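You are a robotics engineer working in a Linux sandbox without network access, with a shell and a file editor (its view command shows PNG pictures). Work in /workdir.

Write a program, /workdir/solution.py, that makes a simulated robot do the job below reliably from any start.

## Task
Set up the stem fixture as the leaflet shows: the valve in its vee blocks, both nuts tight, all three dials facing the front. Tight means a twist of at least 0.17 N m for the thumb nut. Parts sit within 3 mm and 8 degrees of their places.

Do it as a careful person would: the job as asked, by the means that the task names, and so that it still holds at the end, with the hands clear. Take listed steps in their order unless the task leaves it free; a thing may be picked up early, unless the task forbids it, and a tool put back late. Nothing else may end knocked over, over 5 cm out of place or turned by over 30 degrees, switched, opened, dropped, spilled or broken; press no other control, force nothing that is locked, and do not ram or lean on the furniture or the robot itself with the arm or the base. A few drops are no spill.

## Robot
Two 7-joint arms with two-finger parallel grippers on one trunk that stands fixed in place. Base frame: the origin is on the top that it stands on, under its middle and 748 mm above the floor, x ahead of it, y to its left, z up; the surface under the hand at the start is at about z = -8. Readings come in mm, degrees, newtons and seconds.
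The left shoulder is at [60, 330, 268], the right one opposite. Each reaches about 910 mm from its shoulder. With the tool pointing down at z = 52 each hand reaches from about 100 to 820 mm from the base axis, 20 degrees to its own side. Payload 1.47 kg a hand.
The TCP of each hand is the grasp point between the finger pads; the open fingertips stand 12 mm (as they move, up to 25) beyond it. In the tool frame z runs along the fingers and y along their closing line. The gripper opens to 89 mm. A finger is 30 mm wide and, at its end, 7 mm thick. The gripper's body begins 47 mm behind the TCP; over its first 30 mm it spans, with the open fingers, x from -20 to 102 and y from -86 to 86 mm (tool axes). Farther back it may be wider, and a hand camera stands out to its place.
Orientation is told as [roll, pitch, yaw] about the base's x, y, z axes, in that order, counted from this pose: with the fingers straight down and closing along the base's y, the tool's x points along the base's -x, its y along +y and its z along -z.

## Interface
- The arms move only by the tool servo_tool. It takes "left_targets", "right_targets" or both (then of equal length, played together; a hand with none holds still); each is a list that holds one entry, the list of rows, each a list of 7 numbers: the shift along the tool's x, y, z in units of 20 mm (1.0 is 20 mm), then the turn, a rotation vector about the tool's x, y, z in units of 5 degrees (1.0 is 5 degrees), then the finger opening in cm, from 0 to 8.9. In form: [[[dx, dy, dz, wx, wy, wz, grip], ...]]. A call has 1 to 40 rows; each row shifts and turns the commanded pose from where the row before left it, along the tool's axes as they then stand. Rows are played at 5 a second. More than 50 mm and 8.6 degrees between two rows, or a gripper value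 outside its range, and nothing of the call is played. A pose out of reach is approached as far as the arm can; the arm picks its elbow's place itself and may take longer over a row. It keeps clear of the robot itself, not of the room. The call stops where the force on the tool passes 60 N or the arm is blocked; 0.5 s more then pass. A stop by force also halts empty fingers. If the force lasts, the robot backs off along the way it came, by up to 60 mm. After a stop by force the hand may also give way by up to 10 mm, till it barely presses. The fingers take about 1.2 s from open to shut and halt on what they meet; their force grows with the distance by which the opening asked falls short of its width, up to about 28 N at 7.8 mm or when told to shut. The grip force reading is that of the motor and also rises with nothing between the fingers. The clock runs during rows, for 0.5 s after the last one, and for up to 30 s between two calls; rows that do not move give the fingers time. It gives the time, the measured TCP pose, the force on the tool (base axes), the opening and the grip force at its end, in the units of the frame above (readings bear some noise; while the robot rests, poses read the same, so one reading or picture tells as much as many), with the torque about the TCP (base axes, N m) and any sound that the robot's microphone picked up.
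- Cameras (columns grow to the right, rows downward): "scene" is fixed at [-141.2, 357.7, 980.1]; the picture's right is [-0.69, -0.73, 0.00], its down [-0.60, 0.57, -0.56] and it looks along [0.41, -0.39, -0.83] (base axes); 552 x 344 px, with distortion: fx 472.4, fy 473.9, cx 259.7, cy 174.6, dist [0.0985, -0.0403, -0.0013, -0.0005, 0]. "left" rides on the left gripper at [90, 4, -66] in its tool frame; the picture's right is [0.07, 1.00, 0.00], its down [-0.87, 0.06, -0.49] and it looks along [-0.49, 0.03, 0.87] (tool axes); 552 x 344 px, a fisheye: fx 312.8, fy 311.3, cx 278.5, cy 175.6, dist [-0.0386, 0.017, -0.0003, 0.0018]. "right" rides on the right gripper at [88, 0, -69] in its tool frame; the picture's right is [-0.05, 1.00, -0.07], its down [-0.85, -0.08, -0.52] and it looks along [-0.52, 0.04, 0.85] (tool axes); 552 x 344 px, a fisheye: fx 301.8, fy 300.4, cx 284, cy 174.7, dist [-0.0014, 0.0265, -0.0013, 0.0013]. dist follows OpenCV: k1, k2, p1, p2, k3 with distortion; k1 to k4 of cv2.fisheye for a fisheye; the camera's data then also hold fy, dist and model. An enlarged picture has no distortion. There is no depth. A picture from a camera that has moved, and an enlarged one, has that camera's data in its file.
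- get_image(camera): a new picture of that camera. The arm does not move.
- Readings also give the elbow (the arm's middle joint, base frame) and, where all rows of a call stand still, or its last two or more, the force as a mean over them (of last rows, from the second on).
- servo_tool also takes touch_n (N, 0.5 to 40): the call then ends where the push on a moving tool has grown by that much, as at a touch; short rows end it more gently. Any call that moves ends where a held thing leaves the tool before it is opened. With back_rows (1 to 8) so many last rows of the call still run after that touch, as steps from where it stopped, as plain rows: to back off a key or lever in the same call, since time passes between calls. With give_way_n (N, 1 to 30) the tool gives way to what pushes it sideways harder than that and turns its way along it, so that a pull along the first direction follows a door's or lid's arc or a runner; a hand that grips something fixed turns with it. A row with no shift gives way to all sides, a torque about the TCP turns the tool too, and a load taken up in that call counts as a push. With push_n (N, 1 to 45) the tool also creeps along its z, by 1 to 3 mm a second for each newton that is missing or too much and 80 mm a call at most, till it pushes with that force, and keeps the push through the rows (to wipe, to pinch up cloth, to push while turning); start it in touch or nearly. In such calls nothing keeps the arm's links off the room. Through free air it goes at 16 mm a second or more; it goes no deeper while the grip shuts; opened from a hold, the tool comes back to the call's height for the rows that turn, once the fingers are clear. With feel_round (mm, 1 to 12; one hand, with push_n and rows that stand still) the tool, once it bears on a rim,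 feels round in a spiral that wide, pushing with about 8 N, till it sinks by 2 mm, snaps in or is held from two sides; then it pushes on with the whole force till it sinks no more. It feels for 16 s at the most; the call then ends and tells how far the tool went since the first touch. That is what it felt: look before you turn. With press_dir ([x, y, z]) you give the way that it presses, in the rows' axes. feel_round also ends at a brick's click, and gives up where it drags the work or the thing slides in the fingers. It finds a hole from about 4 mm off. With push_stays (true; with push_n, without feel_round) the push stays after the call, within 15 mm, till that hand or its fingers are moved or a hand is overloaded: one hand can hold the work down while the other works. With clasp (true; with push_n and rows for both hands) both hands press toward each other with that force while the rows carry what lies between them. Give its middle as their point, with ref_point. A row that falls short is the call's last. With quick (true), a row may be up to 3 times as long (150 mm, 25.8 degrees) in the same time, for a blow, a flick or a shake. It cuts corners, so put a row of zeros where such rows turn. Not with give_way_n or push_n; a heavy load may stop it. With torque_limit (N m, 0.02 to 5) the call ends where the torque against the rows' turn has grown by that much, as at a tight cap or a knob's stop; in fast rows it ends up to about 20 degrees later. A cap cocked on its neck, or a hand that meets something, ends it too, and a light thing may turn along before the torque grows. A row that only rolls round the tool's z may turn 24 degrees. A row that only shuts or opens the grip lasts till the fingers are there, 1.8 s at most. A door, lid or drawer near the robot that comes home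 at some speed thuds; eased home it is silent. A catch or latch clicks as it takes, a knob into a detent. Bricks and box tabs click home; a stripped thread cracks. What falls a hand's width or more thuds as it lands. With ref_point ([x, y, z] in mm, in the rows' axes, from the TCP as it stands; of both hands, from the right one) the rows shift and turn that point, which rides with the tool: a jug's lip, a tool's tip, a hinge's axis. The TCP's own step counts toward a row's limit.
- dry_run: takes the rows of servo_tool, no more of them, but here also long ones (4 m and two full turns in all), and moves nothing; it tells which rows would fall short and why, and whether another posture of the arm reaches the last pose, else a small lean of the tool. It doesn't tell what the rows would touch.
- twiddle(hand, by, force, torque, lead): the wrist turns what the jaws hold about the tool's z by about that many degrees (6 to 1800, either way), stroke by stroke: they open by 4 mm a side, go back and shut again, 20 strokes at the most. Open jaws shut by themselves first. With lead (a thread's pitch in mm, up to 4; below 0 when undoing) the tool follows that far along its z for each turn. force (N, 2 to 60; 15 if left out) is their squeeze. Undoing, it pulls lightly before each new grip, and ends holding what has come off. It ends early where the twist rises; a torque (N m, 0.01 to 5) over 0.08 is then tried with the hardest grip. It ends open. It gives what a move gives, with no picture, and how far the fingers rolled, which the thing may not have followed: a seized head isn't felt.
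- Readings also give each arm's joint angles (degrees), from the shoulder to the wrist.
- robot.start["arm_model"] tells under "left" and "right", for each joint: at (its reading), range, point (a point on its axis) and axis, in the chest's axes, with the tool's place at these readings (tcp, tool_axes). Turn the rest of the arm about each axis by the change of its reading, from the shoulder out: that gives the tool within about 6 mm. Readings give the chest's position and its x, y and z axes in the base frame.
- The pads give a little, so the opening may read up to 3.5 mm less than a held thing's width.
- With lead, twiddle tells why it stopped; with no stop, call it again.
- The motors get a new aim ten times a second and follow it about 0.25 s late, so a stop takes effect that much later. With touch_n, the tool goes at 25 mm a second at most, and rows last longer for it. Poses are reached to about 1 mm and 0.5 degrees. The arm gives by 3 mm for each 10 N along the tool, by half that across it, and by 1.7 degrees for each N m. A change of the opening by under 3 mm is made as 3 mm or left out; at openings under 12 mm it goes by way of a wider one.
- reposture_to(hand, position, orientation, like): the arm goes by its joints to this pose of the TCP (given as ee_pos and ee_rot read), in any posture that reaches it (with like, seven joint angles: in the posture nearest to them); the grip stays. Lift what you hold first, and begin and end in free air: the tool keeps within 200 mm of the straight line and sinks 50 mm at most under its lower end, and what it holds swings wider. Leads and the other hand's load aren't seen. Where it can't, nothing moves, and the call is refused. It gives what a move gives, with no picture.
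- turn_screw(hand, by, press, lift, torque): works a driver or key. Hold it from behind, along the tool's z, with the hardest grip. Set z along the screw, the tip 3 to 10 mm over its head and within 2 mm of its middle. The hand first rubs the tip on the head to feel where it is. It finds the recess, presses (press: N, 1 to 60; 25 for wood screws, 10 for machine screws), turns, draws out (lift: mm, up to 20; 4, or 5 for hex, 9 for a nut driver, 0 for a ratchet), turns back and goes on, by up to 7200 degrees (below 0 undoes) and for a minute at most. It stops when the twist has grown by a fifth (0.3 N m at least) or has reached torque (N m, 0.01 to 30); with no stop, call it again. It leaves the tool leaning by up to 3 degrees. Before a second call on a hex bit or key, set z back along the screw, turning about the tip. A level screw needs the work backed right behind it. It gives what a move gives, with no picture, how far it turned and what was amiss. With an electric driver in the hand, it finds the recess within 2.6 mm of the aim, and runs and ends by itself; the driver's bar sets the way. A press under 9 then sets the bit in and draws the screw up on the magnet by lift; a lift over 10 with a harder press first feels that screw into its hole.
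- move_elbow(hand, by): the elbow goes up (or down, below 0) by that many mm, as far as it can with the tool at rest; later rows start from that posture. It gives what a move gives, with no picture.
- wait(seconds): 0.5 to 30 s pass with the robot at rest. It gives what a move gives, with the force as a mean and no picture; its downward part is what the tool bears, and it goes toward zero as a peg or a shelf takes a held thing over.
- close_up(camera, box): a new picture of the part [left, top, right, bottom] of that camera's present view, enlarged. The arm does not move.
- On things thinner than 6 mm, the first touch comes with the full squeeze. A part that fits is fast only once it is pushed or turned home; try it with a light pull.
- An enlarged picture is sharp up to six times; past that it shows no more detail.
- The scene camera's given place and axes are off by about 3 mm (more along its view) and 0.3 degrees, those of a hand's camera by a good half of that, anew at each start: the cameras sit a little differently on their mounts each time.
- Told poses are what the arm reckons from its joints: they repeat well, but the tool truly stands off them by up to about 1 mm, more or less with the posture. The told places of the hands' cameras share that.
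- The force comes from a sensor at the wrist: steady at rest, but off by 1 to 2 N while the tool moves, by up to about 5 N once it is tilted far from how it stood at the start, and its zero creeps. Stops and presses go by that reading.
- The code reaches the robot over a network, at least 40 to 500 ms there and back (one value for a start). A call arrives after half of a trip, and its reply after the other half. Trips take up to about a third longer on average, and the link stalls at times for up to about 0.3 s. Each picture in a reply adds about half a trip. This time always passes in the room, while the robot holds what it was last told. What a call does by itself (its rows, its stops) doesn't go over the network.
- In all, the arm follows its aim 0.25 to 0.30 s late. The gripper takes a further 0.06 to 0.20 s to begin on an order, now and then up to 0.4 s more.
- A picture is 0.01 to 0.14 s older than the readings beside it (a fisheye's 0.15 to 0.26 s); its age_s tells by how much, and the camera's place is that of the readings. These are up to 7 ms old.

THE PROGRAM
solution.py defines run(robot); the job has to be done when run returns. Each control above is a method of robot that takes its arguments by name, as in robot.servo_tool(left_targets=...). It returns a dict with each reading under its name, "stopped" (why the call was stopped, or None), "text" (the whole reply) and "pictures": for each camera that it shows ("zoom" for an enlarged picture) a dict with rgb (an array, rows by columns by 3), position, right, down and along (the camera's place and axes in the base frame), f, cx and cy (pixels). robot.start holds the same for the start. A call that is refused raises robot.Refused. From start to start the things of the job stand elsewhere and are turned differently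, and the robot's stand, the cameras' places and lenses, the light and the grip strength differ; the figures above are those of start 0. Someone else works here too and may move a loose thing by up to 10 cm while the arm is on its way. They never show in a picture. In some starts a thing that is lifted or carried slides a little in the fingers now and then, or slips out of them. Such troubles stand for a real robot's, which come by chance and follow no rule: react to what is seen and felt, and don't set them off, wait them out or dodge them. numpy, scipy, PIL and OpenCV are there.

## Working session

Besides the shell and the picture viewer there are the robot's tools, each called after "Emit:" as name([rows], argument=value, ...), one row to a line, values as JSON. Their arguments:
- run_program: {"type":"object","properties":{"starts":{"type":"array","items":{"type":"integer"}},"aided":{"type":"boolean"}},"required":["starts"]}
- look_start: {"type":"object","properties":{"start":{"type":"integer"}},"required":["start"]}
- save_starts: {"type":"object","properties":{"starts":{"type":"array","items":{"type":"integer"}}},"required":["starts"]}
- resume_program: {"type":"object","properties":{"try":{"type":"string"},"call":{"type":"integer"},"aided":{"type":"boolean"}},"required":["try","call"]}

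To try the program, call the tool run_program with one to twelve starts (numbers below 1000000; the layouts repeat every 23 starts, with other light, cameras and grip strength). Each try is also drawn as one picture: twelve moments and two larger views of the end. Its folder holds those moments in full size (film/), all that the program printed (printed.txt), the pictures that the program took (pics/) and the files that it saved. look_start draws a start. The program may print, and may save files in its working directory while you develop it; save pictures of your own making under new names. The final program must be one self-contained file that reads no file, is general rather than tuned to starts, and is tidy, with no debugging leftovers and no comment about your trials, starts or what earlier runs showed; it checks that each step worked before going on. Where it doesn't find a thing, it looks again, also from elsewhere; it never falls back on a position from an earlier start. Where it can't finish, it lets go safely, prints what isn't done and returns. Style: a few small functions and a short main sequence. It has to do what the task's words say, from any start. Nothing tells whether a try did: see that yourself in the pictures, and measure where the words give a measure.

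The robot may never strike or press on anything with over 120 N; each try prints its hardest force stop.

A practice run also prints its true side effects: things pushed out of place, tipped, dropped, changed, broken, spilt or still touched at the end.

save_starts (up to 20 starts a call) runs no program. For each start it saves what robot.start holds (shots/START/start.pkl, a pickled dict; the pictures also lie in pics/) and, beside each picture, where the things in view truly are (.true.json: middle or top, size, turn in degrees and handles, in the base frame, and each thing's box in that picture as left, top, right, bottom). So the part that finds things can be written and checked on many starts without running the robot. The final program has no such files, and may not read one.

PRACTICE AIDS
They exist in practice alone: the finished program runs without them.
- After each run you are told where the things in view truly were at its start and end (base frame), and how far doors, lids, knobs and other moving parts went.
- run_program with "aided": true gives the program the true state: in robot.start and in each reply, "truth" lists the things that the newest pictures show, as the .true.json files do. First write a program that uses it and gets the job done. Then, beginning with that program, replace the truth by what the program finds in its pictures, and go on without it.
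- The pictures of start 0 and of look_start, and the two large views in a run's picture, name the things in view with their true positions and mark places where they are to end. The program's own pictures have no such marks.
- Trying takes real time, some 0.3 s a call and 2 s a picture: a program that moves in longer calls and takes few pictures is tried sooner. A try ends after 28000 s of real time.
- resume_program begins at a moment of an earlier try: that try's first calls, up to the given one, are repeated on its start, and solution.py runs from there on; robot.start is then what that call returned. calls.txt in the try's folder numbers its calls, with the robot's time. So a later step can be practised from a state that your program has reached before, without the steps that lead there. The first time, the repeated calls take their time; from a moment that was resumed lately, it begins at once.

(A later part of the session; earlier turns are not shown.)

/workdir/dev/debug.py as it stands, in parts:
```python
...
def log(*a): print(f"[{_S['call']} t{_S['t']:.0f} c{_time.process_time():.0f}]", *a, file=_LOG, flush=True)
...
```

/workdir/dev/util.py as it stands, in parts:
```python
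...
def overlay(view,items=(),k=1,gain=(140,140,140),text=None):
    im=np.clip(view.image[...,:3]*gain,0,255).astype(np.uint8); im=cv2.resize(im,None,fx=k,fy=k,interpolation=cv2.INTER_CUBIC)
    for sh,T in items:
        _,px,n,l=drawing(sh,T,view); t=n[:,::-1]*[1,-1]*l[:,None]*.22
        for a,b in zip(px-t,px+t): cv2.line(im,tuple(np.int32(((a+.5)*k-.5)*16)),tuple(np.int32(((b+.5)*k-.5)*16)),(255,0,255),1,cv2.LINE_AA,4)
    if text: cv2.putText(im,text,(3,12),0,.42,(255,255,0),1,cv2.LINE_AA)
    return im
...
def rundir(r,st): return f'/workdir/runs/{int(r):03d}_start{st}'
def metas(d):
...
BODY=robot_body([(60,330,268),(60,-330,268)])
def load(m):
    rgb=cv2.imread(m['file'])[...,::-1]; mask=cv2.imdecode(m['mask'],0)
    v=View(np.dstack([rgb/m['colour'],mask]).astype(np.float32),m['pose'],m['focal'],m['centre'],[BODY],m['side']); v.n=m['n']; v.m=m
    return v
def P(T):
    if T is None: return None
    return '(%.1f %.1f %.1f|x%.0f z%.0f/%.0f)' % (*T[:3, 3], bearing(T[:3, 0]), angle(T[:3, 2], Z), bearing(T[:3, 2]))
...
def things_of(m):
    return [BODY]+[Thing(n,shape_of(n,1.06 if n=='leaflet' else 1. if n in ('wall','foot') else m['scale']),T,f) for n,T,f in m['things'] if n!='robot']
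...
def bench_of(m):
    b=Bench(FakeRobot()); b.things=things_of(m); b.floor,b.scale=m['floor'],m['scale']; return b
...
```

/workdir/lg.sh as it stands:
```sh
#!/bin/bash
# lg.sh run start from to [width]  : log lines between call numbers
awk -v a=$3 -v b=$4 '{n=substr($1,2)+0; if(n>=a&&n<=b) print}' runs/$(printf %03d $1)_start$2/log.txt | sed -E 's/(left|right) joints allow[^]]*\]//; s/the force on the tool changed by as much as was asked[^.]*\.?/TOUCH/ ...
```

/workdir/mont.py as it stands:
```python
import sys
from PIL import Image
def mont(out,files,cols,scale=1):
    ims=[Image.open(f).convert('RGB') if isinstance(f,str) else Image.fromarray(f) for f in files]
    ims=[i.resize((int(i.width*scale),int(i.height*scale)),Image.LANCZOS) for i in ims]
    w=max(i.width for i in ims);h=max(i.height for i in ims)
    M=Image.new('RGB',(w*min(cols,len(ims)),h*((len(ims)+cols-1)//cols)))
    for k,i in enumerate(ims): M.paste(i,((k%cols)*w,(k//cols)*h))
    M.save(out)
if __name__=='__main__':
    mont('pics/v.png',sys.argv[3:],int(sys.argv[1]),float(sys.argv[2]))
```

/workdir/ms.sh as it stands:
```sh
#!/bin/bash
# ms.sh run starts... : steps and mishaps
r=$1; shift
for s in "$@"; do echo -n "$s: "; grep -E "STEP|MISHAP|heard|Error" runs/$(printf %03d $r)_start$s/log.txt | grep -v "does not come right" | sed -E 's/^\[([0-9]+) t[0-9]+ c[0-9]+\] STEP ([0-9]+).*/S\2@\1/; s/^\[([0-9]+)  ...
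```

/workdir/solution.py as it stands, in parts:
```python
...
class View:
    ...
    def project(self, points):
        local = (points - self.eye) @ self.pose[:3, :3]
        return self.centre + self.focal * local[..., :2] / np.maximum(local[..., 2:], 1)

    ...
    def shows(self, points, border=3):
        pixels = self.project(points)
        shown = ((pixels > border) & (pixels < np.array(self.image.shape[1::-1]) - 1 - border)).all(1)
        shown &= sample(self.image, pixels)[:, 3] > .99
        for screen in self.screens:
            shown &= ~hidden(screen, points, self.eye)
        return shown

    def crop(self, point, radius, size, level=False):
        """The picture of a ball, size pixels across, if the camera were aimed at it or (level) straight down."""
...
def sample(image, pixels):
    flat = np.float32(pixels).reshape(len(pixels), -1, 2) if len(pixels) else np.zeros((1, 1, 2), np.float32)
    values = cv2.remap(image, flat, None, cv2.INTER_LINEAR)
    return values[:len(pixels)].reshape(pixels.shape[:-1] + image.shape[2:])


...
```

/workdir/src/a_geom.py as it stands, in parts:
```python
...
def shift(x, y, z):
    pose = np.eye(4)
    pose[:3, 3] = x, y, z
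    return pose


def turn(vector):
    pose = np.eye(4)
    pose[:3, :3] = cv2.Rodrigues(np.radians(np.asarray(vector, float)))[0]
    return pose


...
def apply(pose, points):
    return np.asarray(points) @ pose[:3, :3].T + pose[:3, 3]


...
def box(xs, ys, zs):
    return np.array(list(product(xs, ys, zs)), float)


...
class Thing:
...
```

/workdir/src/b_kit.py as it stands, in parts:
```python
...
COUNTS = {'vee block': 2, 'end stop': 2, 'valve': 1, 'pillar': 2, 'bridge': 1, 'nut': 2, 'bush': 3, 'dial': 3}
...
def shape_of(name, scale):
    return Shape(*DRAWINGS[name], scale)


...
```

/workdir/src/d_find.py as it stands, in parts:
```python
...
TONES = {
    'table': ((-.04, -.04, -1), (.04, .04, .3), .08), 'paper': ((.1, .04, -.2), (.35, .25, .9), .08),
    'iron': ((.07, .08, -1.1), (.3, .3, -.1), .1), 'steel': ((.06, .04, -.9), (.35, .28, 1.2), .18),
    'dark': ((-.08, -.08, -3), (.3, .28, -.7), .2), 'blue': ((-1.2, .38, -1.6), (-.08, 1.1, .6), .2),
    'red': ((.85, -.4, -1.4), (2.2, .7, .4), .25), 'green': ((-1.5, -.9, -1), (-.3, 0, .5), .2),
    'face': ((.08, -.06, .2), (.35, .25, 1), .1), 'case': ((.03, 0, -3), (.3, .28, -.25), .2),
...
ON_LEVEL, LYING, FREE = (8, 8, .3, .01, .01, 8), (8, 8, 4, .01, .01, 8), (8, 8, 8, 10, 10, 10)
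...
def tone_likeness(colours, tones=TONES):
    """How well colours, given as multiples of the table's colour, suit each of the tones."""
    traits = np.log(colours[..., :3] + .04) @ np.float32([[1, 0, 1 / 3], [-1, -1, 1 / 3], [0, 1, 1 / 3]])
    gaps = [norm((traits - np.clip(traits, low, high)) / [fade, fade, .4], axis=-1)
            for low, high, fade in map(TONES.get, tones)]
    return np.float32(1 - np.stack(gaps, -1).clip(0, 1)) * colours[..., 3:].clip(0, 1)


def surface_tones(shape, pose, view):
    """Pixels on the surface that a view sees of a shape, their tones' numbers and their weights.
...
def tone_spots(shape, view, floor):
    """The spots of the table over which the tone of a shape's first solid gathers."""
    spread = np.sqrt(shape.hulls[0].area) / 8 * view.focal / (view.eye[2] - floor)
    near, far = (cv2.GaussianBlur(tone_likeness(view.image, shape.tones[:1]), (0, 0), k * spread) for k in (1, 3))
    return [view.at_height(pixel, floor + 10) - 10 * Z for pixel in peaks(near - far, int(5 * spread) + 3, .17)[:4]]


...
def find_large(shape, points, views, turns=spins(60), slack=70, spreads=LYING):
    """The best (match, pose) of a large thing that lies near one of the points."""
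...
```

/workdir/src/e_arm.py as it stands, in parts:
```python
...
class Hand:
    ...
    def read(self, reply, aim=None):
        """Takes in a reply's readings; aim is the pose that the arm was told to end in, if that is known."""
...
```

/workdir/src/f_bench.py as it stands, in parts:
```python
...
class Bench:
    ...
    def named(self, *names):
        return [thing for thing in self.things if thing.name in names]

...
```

```bash
cd /workdir && cat wv.py dv.py sv.py fm.py; ./ms.sh 18 14 12 20 22; cat > t1.py <<'E'
exec(open('dev/util.py').read())
ms=metas(rundir(18,14)); m=ms[-1]
for n,T,f in m['things']: print(n,P(T),f)
for m in ms[:25]: print(m['n'],m['call'],m['caller'],m['point'],m['radius'])
E
python3 t1.py
```

```text
# wv.py run start x,y,z [from to] : views that show a point, with what the search makes of it
exec(open('/workdir/dev/util.py').read())
ms=metas(rundir(sys.argv[1],sys.argv[2])); p=np.array(eval(sys.argv[3]),float); ims=[]
a,z=(int(sys.argv[4]),int(sys.argv[5])) if len(sys.argv)>4 else (0,9999)
for m in ms:
    if 'inspect' not in m['caller'] or not a<=m['call']<=z or norm(m['point']-p)>(300 if m['radius']>100 else 45): continue
    b=bench_of(m); v=load(m); v.screens=b.named('robot','leaflet')
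    if not v.shows(p[None])[0]: continue
    if m['radius']>100:
        sp=busy_spots(v.without(b.things,3),b.floor); t='open%d busy%.0f'%(in_open(v,[p])[0],min([norm((s-p)[:2]) for s in sp] or [999]))
    else:
        n=len(b.things); s=note_small(b,v,m['point'],.1); t='%.2f %s'%(s,b.things[-1].name if len(b.things)>n else '')
    it=[(b.things[-1].shape,b.things[-1].pose)] if m['radius']<100 and len(b.things)>n else []
    w=v.without(b.things[:len(things_of(m))],3 if m['radius']>100 else 1).crop(p,60,230); w.image[...,0]+=.5*(w.image[...,3]>1.5)
    ims.append(overlay(w,it,gain=(110,143,115),text=f"{m['n']} {t}"))
    if len(ims)>=int(os.environ.get('N',12)): break
print(len(ims)); mont('pics/v.png',ims,min(6,len(ims)),1)
# dv.py run start size radius n,n,cCALL... : views with the believed pose (taken from the next view's state) of the thing nearest the aim
exec(open('/workdir/dev/util.py').read())
ms=metas(rundir(sys.argv[1],sys.argv[2])); ims=[]; size=int(sys.argv[3])
for n in sys.argv[5].split(','):
    m=ms[int(n)] if n[0]!='c' else at_call(ms,int(n[1:])); v=load(m); nx=ms[min(m['n']+1,len(ms)-1)]
    th=min([t for t in things_of(nx)+things_of(m) if t.name in COUNTS],key=lambda t:round(norm(t.middle-m['point'])/15))
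    ims.append(overlay(v.crop(m['point'],float(sys.argv[4]),size),[(th.shape,th.pose)] if norm(th.middle-m['point'])<25 and not os.environ.get('NO') else [],gain=(110,143,115),text=str(m['n'])))
    print(m['n'],[(t['name'][-5:],t['centre'],t['tilt'],t['yaw']) for t in sorted(m['truth'] or [],key=lambda t:norm(t['centre']-m['point']))[:1]])
mont('pics/v.png',ims,min(len(ims),1400//size),1)
# sv.py name run:start:n ... : find_small in search views
exec(open('/workdir/dev/util.py').read())
ims=[]; name=sys.argv[1]
for a in sys.argv[2:]:
    r,s,n=a.split(':'); m=metas(rundir(r,s))[int(n)]; b=bench_of(m); v=load(m); v.screens=b.named('robot','leaflet'); w=v.without(b.things,1); sh=shape_of(name,b.scale); t=time.process_time()
    f=[find_small(name,sh,level_at(b,m['point']),w,h) for h in (True,False)]; sc,T=best_of(f)
    print(a,['%.2f'%x[0] for x in f],P(T),[(t['centre'],t['tilt']) for t in m['truth'] or [] if norm(t['centre']-m['point'])<50],'cpu %.1f'%(time.process_time()-t))
    c=w.crop(m['point'],70,270); c.image[...,0]+=.4*(c.image[...,3]>1.5)
    ims.append(overlay(c,[(sh,T)] if T is not None else [],gain=(110,143,115),text=f"{a} {sc:.2f}"))
mont('pics/v.png',ims,min(6,len(ims)),1)
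# fm.py width file... : montage of raw pictures
import sys,cv2
sys.path.insert(0,'/workdir')
from mont import mont
w=int(sys.argv[1]); ims=[cv2.imread(f)[...,::-1] for f in sys.argv[2:]]
mont('pics/v.png',[cv2.resize(i,(w,w*344//552),interpolation=cv2.INTER_AREA) for i in ims],min(len(ims),1680//w),1)
14: S0@167 [190 arm fell short] [193 arm fell short] S1@276 S2@299 S3@322 S4@345 [353 valve is not where it was] S5@413 S6@437 S7@461 S8@483 S9@521 S10@564 S11@587 S12@609 S13@632 S14@674 S15@734 [742 dial is not where it was] [765 arm fell short] [768 arm fell short] [820 fingers did not get hold of the dial] [842 fingers did not get hold of the dial] [865 arm fell short] [868 arm fell short] 
12: S0@144 S1@199 S2@222 S3@247 S4@271 S5@302 S6@327 [331 pillar is out of reach] S7@356 S8@379 S9@417 S10@460 S11@483 S12@506 S13@532 S14@588 S15@674 
20: S0@120 S1@144 S2@167 S3@211 [225 stopped in row 5 (left hand): the held thing lef] [476 end stop is out of reach] [499 fingers did not get hold of the end stop] [514 end stop is out of reach] [525 end stop is out of reach] [541 end stop cannot be gripped] [570 fingers did not get hold of the end stop] [592 end stop cannot be gripped] [624 fingers did not get hold of the end stop] [635 end stop cannot be gripped] 
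22: S0@196 S1@225 [238 stopped in row 6 (right hand): the held thing le] [263 stopped in row 8 (right hand): the held thing le] S2@299 S3@321 S4@346 S5@378 S6@400 [523 pillar is not where it was] [534 pillar is not where it was] [549 pillar is not where it was] [791 no pillar is to be found] [902 no pillar is to be found] [982 no pillar is to be found] [1108 no pillar is to be found] [1216 no pillar is to be found] 
robot (0.0 0.0 0.0|x0 z0/0) True
foot (60.0 330.1 0.0|x0 z0/0) True
foot (60.0 -329.9 0.0|x0 z0/0) True
plate (309.8 242.8 -3.8|x-87 z0/25) True
leaflet (536.3 267.4 -12.7|x-85 z0/25) True
wall (540.3 220.1 -12.7|x-85 z0/25) True
bush (307.5 286.1 75.3|x3 z0/25) True
bush (309.8 242.8 75.3|x-42 z0/25) True
bush (312.0 199.4 75.3|x3 z0/25) True
pillar (304.3 348.6 40.4|x-147 z0/25) True
vee block (307.5 286.1 31.3|x93 z0/25) True
nut (304.3 348.6 84.2|x-87 z0/25) True
vee block (312.0 199.4 31.3|x-87 z0/25) True
nut (315.2 136.9 84.2|x-87 z0/25) True
end stop (305.6 322.3 34.2|x-87 z0/25) True
end stop (313.3 174.5 34.2|x-147 z0/25) True
pillar (315.2 136.9 40.4|x-27 z0/25) True
dial (307.5 286.1 107.9|x-86 z0/25) True
bridge (309.8 242.8 71.2|x-87 z0/25) True
dial (312.0 199.4 107.9|x-87 z0/25) True
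valve (309.5 248.4 43.0|x3 z90/93) True
dial (246.0 91.2 14.5|x102 z75/-91) False
0 7 survey/survey/find_plate/picture [340.13 134.52  38.29] 400
1 9 survey/survey/find_plate/picture [ 340.08 -133.16   39.13] 400
2 15 survey/find_leaflet/look/picture [523.19 419.33 -12.67] 240
3 19 survey/find_leaflet/look/picture [557.47  20.8  -12.67] 240
4 23 g/measure_plate/pictures_round_plate/picture [307.01 297.97   6.38] 115
5 27 g/measure_plate/pictures_round_plate/picture [301.62 142.16   6.24] 115
6 31 g/measure_plate/pictures_round_plate/picture [335.13 234.82   6.24] 115
7 35 g/measure_plate/pictures_round_plate/picture [319.74 266.65   6.33] 115
8 42 g/measure_plate/pictures_round_plate/picture [284.41 331.79   6.33] 115
9 46 g/measure_plate/pictures_round_plate/picture [293.04 174.63   6.33] 115
10 50 g/measure_plate/pictures_round_plate/picture [321.57 265.93   6.24] 115
11 54 g/measure_plate/pictures_round_plate/picture [334.39 232.95   6.33] 115
12 58 survey/find_tray/look/picture [ 326.74 -142.92   -6.39] 240
13 62 survey/find_tray/look/picture [309.75 -37.27  -6.39] 240
14 66 survey/find_tray/look/picture [346.28 -75.78  -6.39] 240
15 72 survey/find_tray/look/picture [313.19 563.36  -6.39] 240
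16 76 survey/search/inspect/picture [309.76 242.75  42.69] 240
17 77 survey/search/inspect/picture [456.06 164.6   11.61] 72
18 78 survey/search/inspect/picture [486.22 103.2   11.61] 72
19 79 survey/search/inspect/picture [405.49  62.08  11.61] 72
20 80 survey/search/inspect/picture [262.46 405.45  11.61] 72
21 81 survey/search/inspect/picture [374.77 445.65  11.61] 72
22 82 survey/search/inspect/picture [268.99 488.76  11.61] 72
23 83 survey/search/inspect/picture [322.59 533.61  11.61] 72
24 84 survey/search/inspect/picture [251.58 162.39  11.61] 72
```

```bash
cd /workdir && cat > t1.py <<'E'
exec(open('dev/util.py').read())
ms=metas(rundir(18,14)); ims=[]
for n in (1,12,13,14):
    m=ms[n]; b=bench_of(ms[12]); v=load(m); v.screens=b.named('robot','leaflet'); sh=shape_of('tray',b.scale)
    sp=tone_spots(sh,v,b.floor); s,T=find_large(sh,sp,[v],spreads=ON_LEVEL); print(n,np.round(sp),s,P(T),b.scale,m['colour'])
    ims.append(overlay(v,[(sh,T)] if T is not None else [],gain=(110,143,115),text=str(n)))
mont('pics/v.png',ims,2,1)
E
python3 t1.py
```

```text
1 [[310. -37.  -6.]] 0.28331522985736035 (264.7 -83.7 -6.4|x-86 z0/101) 1.009 [72. 86. 70.]
12 [[ 340. -121.   -6.]] 0.27649896522212725 (263.8 -90.5 -6.4|x-86 z0/-169) 1.009 [72. 86. 70.]
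13 [[ 339. -121.   -6.]] 0.28419659457981283 (264.6 -90.0 -6.4|x-86 z0/-177) 1.009 [72. 86. 70.]
14 [[ 347. -107.   -6.]] 0.22767366708086634 (264.6 -90.5 -6.4|x-86 z0/-14) 1.009 [72. 86. 70.]
```

View /workdir/pics/v.png

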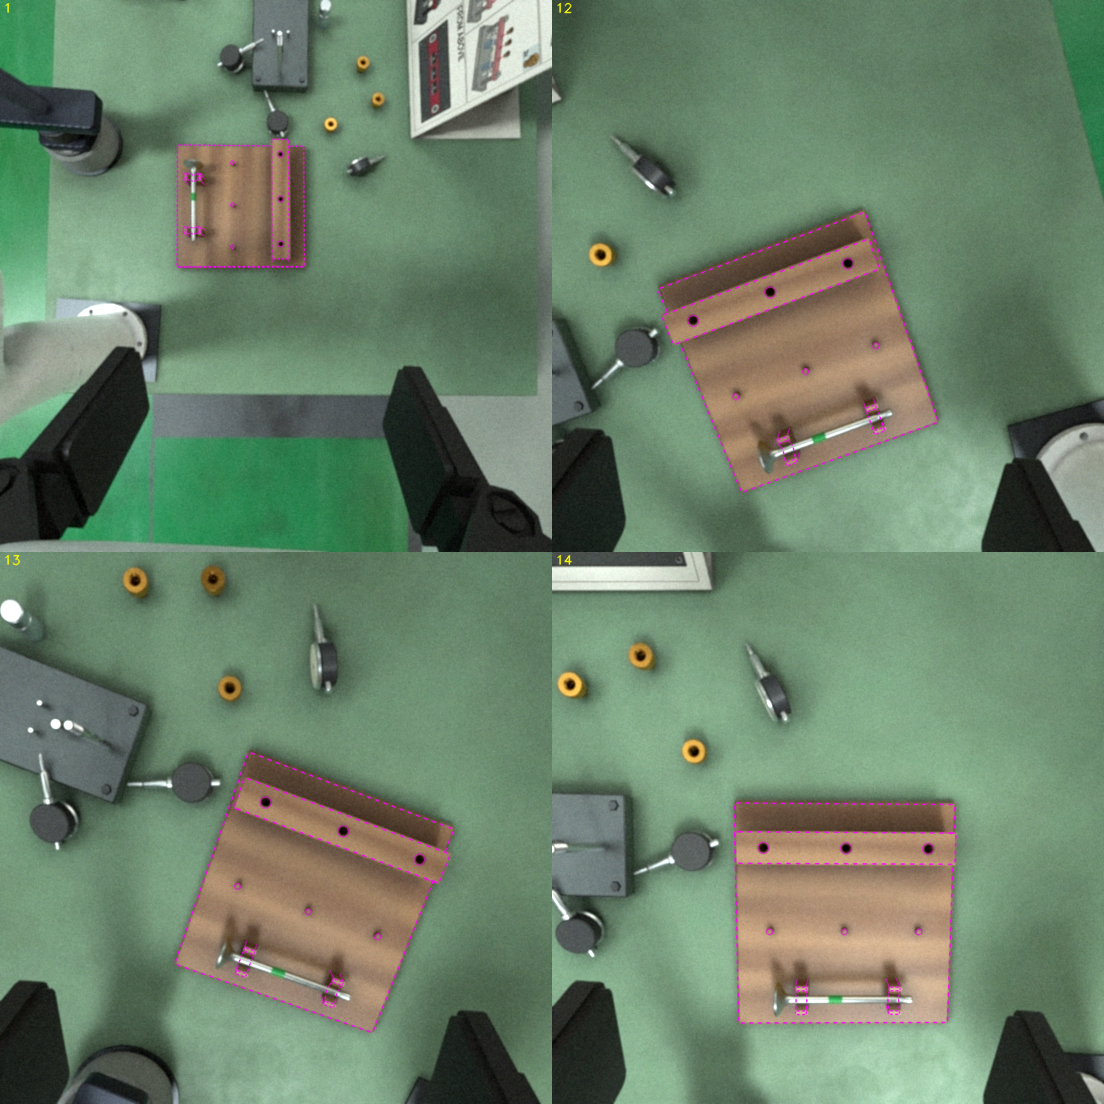

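```bash
cd /workdir && cat > t1.py <<'E'
exec(open('dev/util.py').read())
M=np.float32([[1, 0, 1 / 3], [-1, -1, 1 / 3], [0, 1, 1 / 3]])
names=list(TONES)
for d in sorted(glob.glob('runs/016_*')+glob.glob('runs/018_*')):
    try: ms=metas(d)
    except Exception: continue
    acc={}
    for m in [m for m in ms if 'file' in m and ('find_tray' in m['caller'] or 'last_look' in m['caller'])][:26]:
        v=load(m); th=things_of(ms[min(m['n']+1,len(ms)-1)])
        if 'find_tray' in m['caller']:
            th=[t for t in things_of(ms[-1]) if t.name in('tray','plate')]
            if d.endswith('14'): th.append(Thing('tray',shape_of('tray',1.009),shift(264.6,-90,-6.4)@turn(-86*Z)))
        else: th=[min([t for t in th if t.name in COUNTS],key=lambda t:norm(t.middle-m['point']))]
        for t in th:
            sp,tn,w=surface_tones(t.shape,t.pose,v)
            if not len(sp): continue
            c=sample(v.image,sp); tr=np.log(c[:,:3]+.04)@M; lk=tone_likeness(c)[np.arange(len(tn)),tn]
            for k in set(tn): acc.setdefault(names[k],[]).append(np.c_[tr,lk][tn==k])
    o=''
    for k in ('wood','iron','blue','brass','red'):
        if k in acc: a=np.vstack(acc[k]); o+=' %s %.2f %.2f %.1f L%.1f'%(k,*np.median(a[:,:3],0),a[:,3].mean())
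    print(d[5:],np.round(ms[0]['colour']).astype(int),o)
E
python3 t1.py
```

```text
016_start10 [105 117  94]  wood 0.47 -0.27 -0.0 L0.9 iron 0.13 0.20 -0.1 L1.0 blue -0.52 0.64 -0.9 L0.9 brass 0.41 -0.76 -0.6 L0.9 red 1.57 0.38 -0.7 L0.9
016_start2 [110 120 108]  wood 0.45 -0.35 -0.2 L0.9 iron 0.13 0.12 -0.6 L1.0 blue -0.32 0.38 -1.0 L0.8 brass 0.39 -0.81 -0.5 L0.8 red 1.05 0.14 -0.3 L0.9
016_start3 [116 141 123]  wood 0.42 -0.39 -0.7 L0.8 iron 0.17 0.19 -0.4 L1.0 blue -0.13 0.62 -1.0 L0.9
016_start4 [ 85 109  89]  wood 0.34 -0.19 -0.1 L0.9 iron 0.12 0.20 -0.1 L0.9 blue -0.39 0.55 -1.0 L0.9 brass 0.31 -0.72 -0.6 L0.9 red 1.14 -0.15 -0.5 L0.9
016_start5 [113 128 100]  wood 0.44 -0.22 -0.3 L0.9 iron 0.14 0.19 -0.3 L1.0 blue -0.32 0.63 -0.8 L0.9 brass 0.30 -0.83 -0.6 L0.9 red 1.30 0.44 -0.2 L0.9
016_start6 [110 134 132]  wood 0.38 -0.21 -0.3 L0.9 iron 0.09 0.11 -0.5 L1.0 blue -0.44 0.41 -0.9 L0.9 brass 0.35 -0.70 -0.8 L0.9 red 1.09 -0.05 -0.6 L0.9
016_start7 [100 136 113]  wood 0.55 -0.21 -0.2 L1.0 iron 0.22 0.20 0.0 L0.7 blue -0.37 0.51 -0.7 L0.9 brass 0.51 -1.04 -0.4 L0.8 red 1.24 -0.01 -0.3 L0.9
016_start8 [106 126 104]  wood 0.35 -0.23 -0.2 L0.9 iron 0.08 0.16 -0.3 L1.0 blue -0.36 0.51 -0.7 L0.9 brass 0.22 -0.67 -0.5 L0.8 red 1.09 0.41 -0.3 L0.9Traceback (most recent call last):
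  File "/workdir/t1.py", line 22, in <module>
    print(d[5:],np.round(ms[0]['colour']).astype(int),o)
                         ~~^^^
IndexError: list index out of range
```

```bash
cd /workdir && sed -i "s/glob.glob('runs\/016_\*')+//; s/    acc={}/    acc={}\n    if not ms: continue/" t1.py && python3 t1.py
```

```text
018_start12 [118 163 134]  wood 0.46 -0.24 -0.4 L0.9 iron 0.17 0.22 0.1 L0.7 blue -0.35 0.60 -0.8 L1.0 brass 0.37 -0.84 -0.8 L0.9 red 1.30 -0.40 -0.9 L0.7
018_start13 [112 129 104]  wood 0.45 -0.21 -0.1 L0.8 iron 0.16 0.21 -0.4 L1.0 blue -0.58 0.64 -1.3 L0.9 brass 0.49 -0.66 -0.6 L0.8 red 1.59 0.41 -0.6 L0.9
018_start14 [82 97 78]  wood 0.45 -0.02 0.1 L0.3 iron 0.14 0.20 -0.1 L0.8 blue -0.43 0.48 -1.0 L0.9 brass 0.49 -0.62 -0.6 L0.8 red 1.28 -0.26 -0.7 L0.9
018_start15 [118 142 122]  wood 0.50 -0.21 -0.1 L0.9 iron 0.13 0.18 -0.2 L0.9 blue -0.39 0.62 -1.0 L0.9 brass 0.31 -0.75 -0.7 L0.9 red 1.43 0.45 -0.5 L0.9
018_start16 [117 125 104]  wood 0.41 -0.06 0.0 L0.5 iron 0.11 0.17 -0.0 L0.8 blue -0.35 0.52 -0.9 L0.9 brass 0.27 -0.72 -0.6 L0.8 red 1.25 0.20 -0.7 L0.9
018_start17 [ 98 137 123]  wood 0.57 -0.18 -0.4 L0.9 iron 0.14 0.16 -0.4 L1.0 blue -0.38 0.65 -1.1 L0.9 brass 0.57 -0.72 -0.8 L0.8 red 1.29 0.36 -0.5 L0.9
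018_start18 [108 118 102]  wood 0.46 -0.08 -0.1 L0.6 iron 0.11 0.19 0.0 L0.7 blue -0.24 0.56 -0.8 L0.9 brass 0.35 -0.79 -0.7 L0.9 red 1.13 -0.12 -0.6 L0.9
018_start19 [ 97 120 102]  wood 0.28 -0.15 -0.3 L0.6 iron -0.02 0.11 -0.4 L0.1 blue -0.44 0.69 -0.8 L0.9
018_start20 [120 147 142]  wood 0.42 -0.18 -0.2 L0.9 iron 0.12 0.07 -0.2 L0.8 blue -0.39 0.39 -1.0 L0.8
018_start21 [124 137 110]  wood 0.37 -0.13 -0.3 L0.8 iron 0.11 0.14 -0.5 L1.0 blue -0.38 0.43 -1.0 L0.9 brass 0.34 -0.59 -0.7 L0.8 red 0.93 -0.06 -0.5 L0.9
018_start22 [ 93 106  88]  wood 0.42 -0.17 -0.1 L0.9 iron 0.15 0.20 -0.6 L1.0 blue -0.40 0.61 -1.0 L1.0 red 1.26 -0.26 -0.8 L0.8
```

```bash
cd /workdir && cat > t2.py <<'E'
exec(open('dev/util.py').read())
for d in sorted(glob.glob('runs/016_*')+glob.glob('runs/018_*')):
    try: ms=metas(d)
    except Exception: continue
    o=''
    for side in ('left','right'):
        cs=[]
        for m in [m for m in ms if 'pictures_round' in m['caller'] and m['side']==side]:
            v=load(m); pl=[t for t in things_of(ms[-1]) if t.name=='plate'][0]
            pts=apply(pl.pose,box(range(-200,200,10),[-120,-100,-80,80,100,120],[0])); pts=pts[v.shows(pts)]
            cs.append(sample(v.image,v.project(pts))[:,:3])
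        if cs:
            c=np.log(np.vstack(cs)+.04); o+='  %s r%.2f b%.2f l%.2f'%(side,np.median(c[:,0]-c[:,1]),np.median(c[:,2]-c[:,1]),np.median(c.mean(1)))
    print(d[5:],o)
ms=metas(rundir(18,19)); mont('pics/v.png',[cv2.resize(cv2.imread(ms[n]['file'])[...,::-1],(420,420)) for n in (0,1,4)],3,1)
E
python3 t2.py
```

```text
016_start10   left r-0.01 b-0.00 l-0.19  right r-0.00 b-0.01 l-0.07
016_start2   left r0.01 b0.01 l-0.07  right r0.01 b0.00 l-0.14
016_start3   left r-0.01 b-0.00 l0.05  right r0.01 b0.01 l-0.06
016_start4   left r0.00 b-0.00 l-0.01  right r-0.01 b0.00 l0.02
016_start5   left r-0.00 b0.01 l0.05  right r0.00 b0.00 l-0.09
016_start6   left r-0.01 b-0.01 l0.00  right r-0.01 b-0.00 l-0.06
016_start7   left r-0.01 b0.01 l-0.09  right r-0.02 b0.00 l0.02
016_start8   left r-0.01 b-0.01 l-0.09  right r-0.00 b0.00 l-0.10
018_start11 
018_start12   left r0.01 b0.01 l-0.04  right r-0.01 b-0.00 l0.00
018_start13   left r-0.00 b-0.00 l-0.05  right r0.01 b0.01 l0.04
018_start14   left r-0.00 b0.00 l-0.08  right r0.01 b0.01 l0.02
018_start15   left r-0.01 b-0.00 l0.06  right r-0.00 b-0.00 l-0.04
018_start16   left r0.00 b0.01 l0.10  right r0.00 b0.02 l0.22
018_start17   left r-0.01 b-0.00 l-0.00  right r-0.01 b-0.00 l-0.05
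018_start18   left r0.00 b0.00 l-0.09  right r0.00 b0.00 l-0.02
018_start19   left r0.01 b0.01 l-0.13  right r-0.22 b-0.08 l-0.39
018_start20   left r0.00 b0.00 l0.06  right r-0.00 b0.00 l0.05
018_start21   left r-0.00 b0.00 l-0.08  right r-0.00 b0.00 l-0.05
018_start22   left r-0.01 b-0.00 l-0.16  right r0.01 b-0.00 l-0.30
```

View /workdir/pics/v.png

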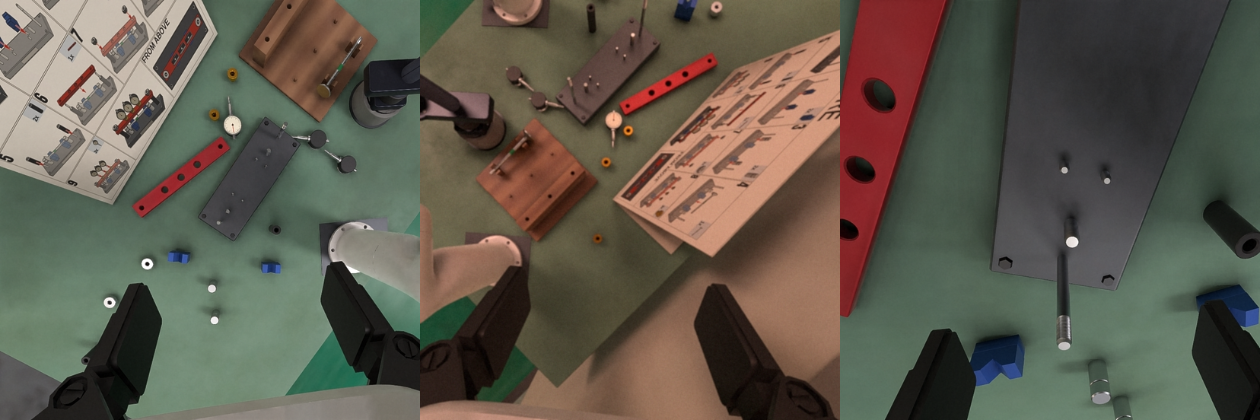

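```bash
cd /workdir && ./lg.sh 18 22 400 549 170 | grep -E "confirm|MISHAP|note_small.*-> 0\.[4-9]|small pillar" | head -24; cat > t2.py <<'E'
exec(open('dev/util.py').read())
ms=metas(rundir(18,22)); p=np.array([65,-41,18.]); ims=[]
for m in ms:
    if m['call']>560 or norm(m['point']-p)>(300 if m['radius']>100 else 60): continue
    v=load(m); px=v.project(p)
    if not ((px>0)&(px<550)).all(): continue
    it=[(BODY.shape,BODY.pose)]+[(t.shape,t.pose) for t in things_of(m) if t.name=='pillar']
    ims.append(overlay(v.crop(p,80,230),it,gain=(110,143,115),text=f"{m['n']} c{m['call']} r{m['radius']:.0f}"))
print(len(ims)); mont('pics/v.png',ims[:18],6,1)
E
python3 t2.py
```

```text
[406] small pillar False [0.33 (129.5 -294.0 1.2|x-86 z96/93)]
[460] small pillar False [0.35 (129.7 -293.5 1.8|x-91 z94/92)]
[470] small pillar False [0.33 (344.1 -38.0 20.6|x175 z84/180)]
[488] small pillar True [0.42 (64.5 -42.0 18.0|x0 z0/-163)]
[488] note_small [v146 [60.2 -49.1 11. ] 0.50] -> 0.42 cpu 1.9
[496] small pillar True [0.55 (64.8 -40.9 18.0|x-0 z0/0)]
[496] note_small [v147 [60.2 -49.1 11. ] 0.42] -> 0.55 cpu 1.6
[523] MISHAP the pillar is not where it was
[528] small pillar True [0.64 (65.1 -41.6 18.0|x0 z0/26)]
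[528] note_small [v150 [64.3 -42.1 11. ] 0.50] -> 0.56 cpu 1.4
[534] MISHAP the pillar is not where it was
[539] small pillar True [0.65 (65.2 -41.9 18.0|x0 z0/43)]
[539] note_small [v153 [65.1 -42. 11. ] 0.50] -> 0.49 cpu 1.5
[543] small pillar True [0.67 (65.1 -41.3 18.0|x-0 z0/38)]
[543] note_small [v154 [65.1 -42. 11. ] 0.42] -> 0.51 cpu 1.3
[549] MISHAP the pillar is not where it was
25
```

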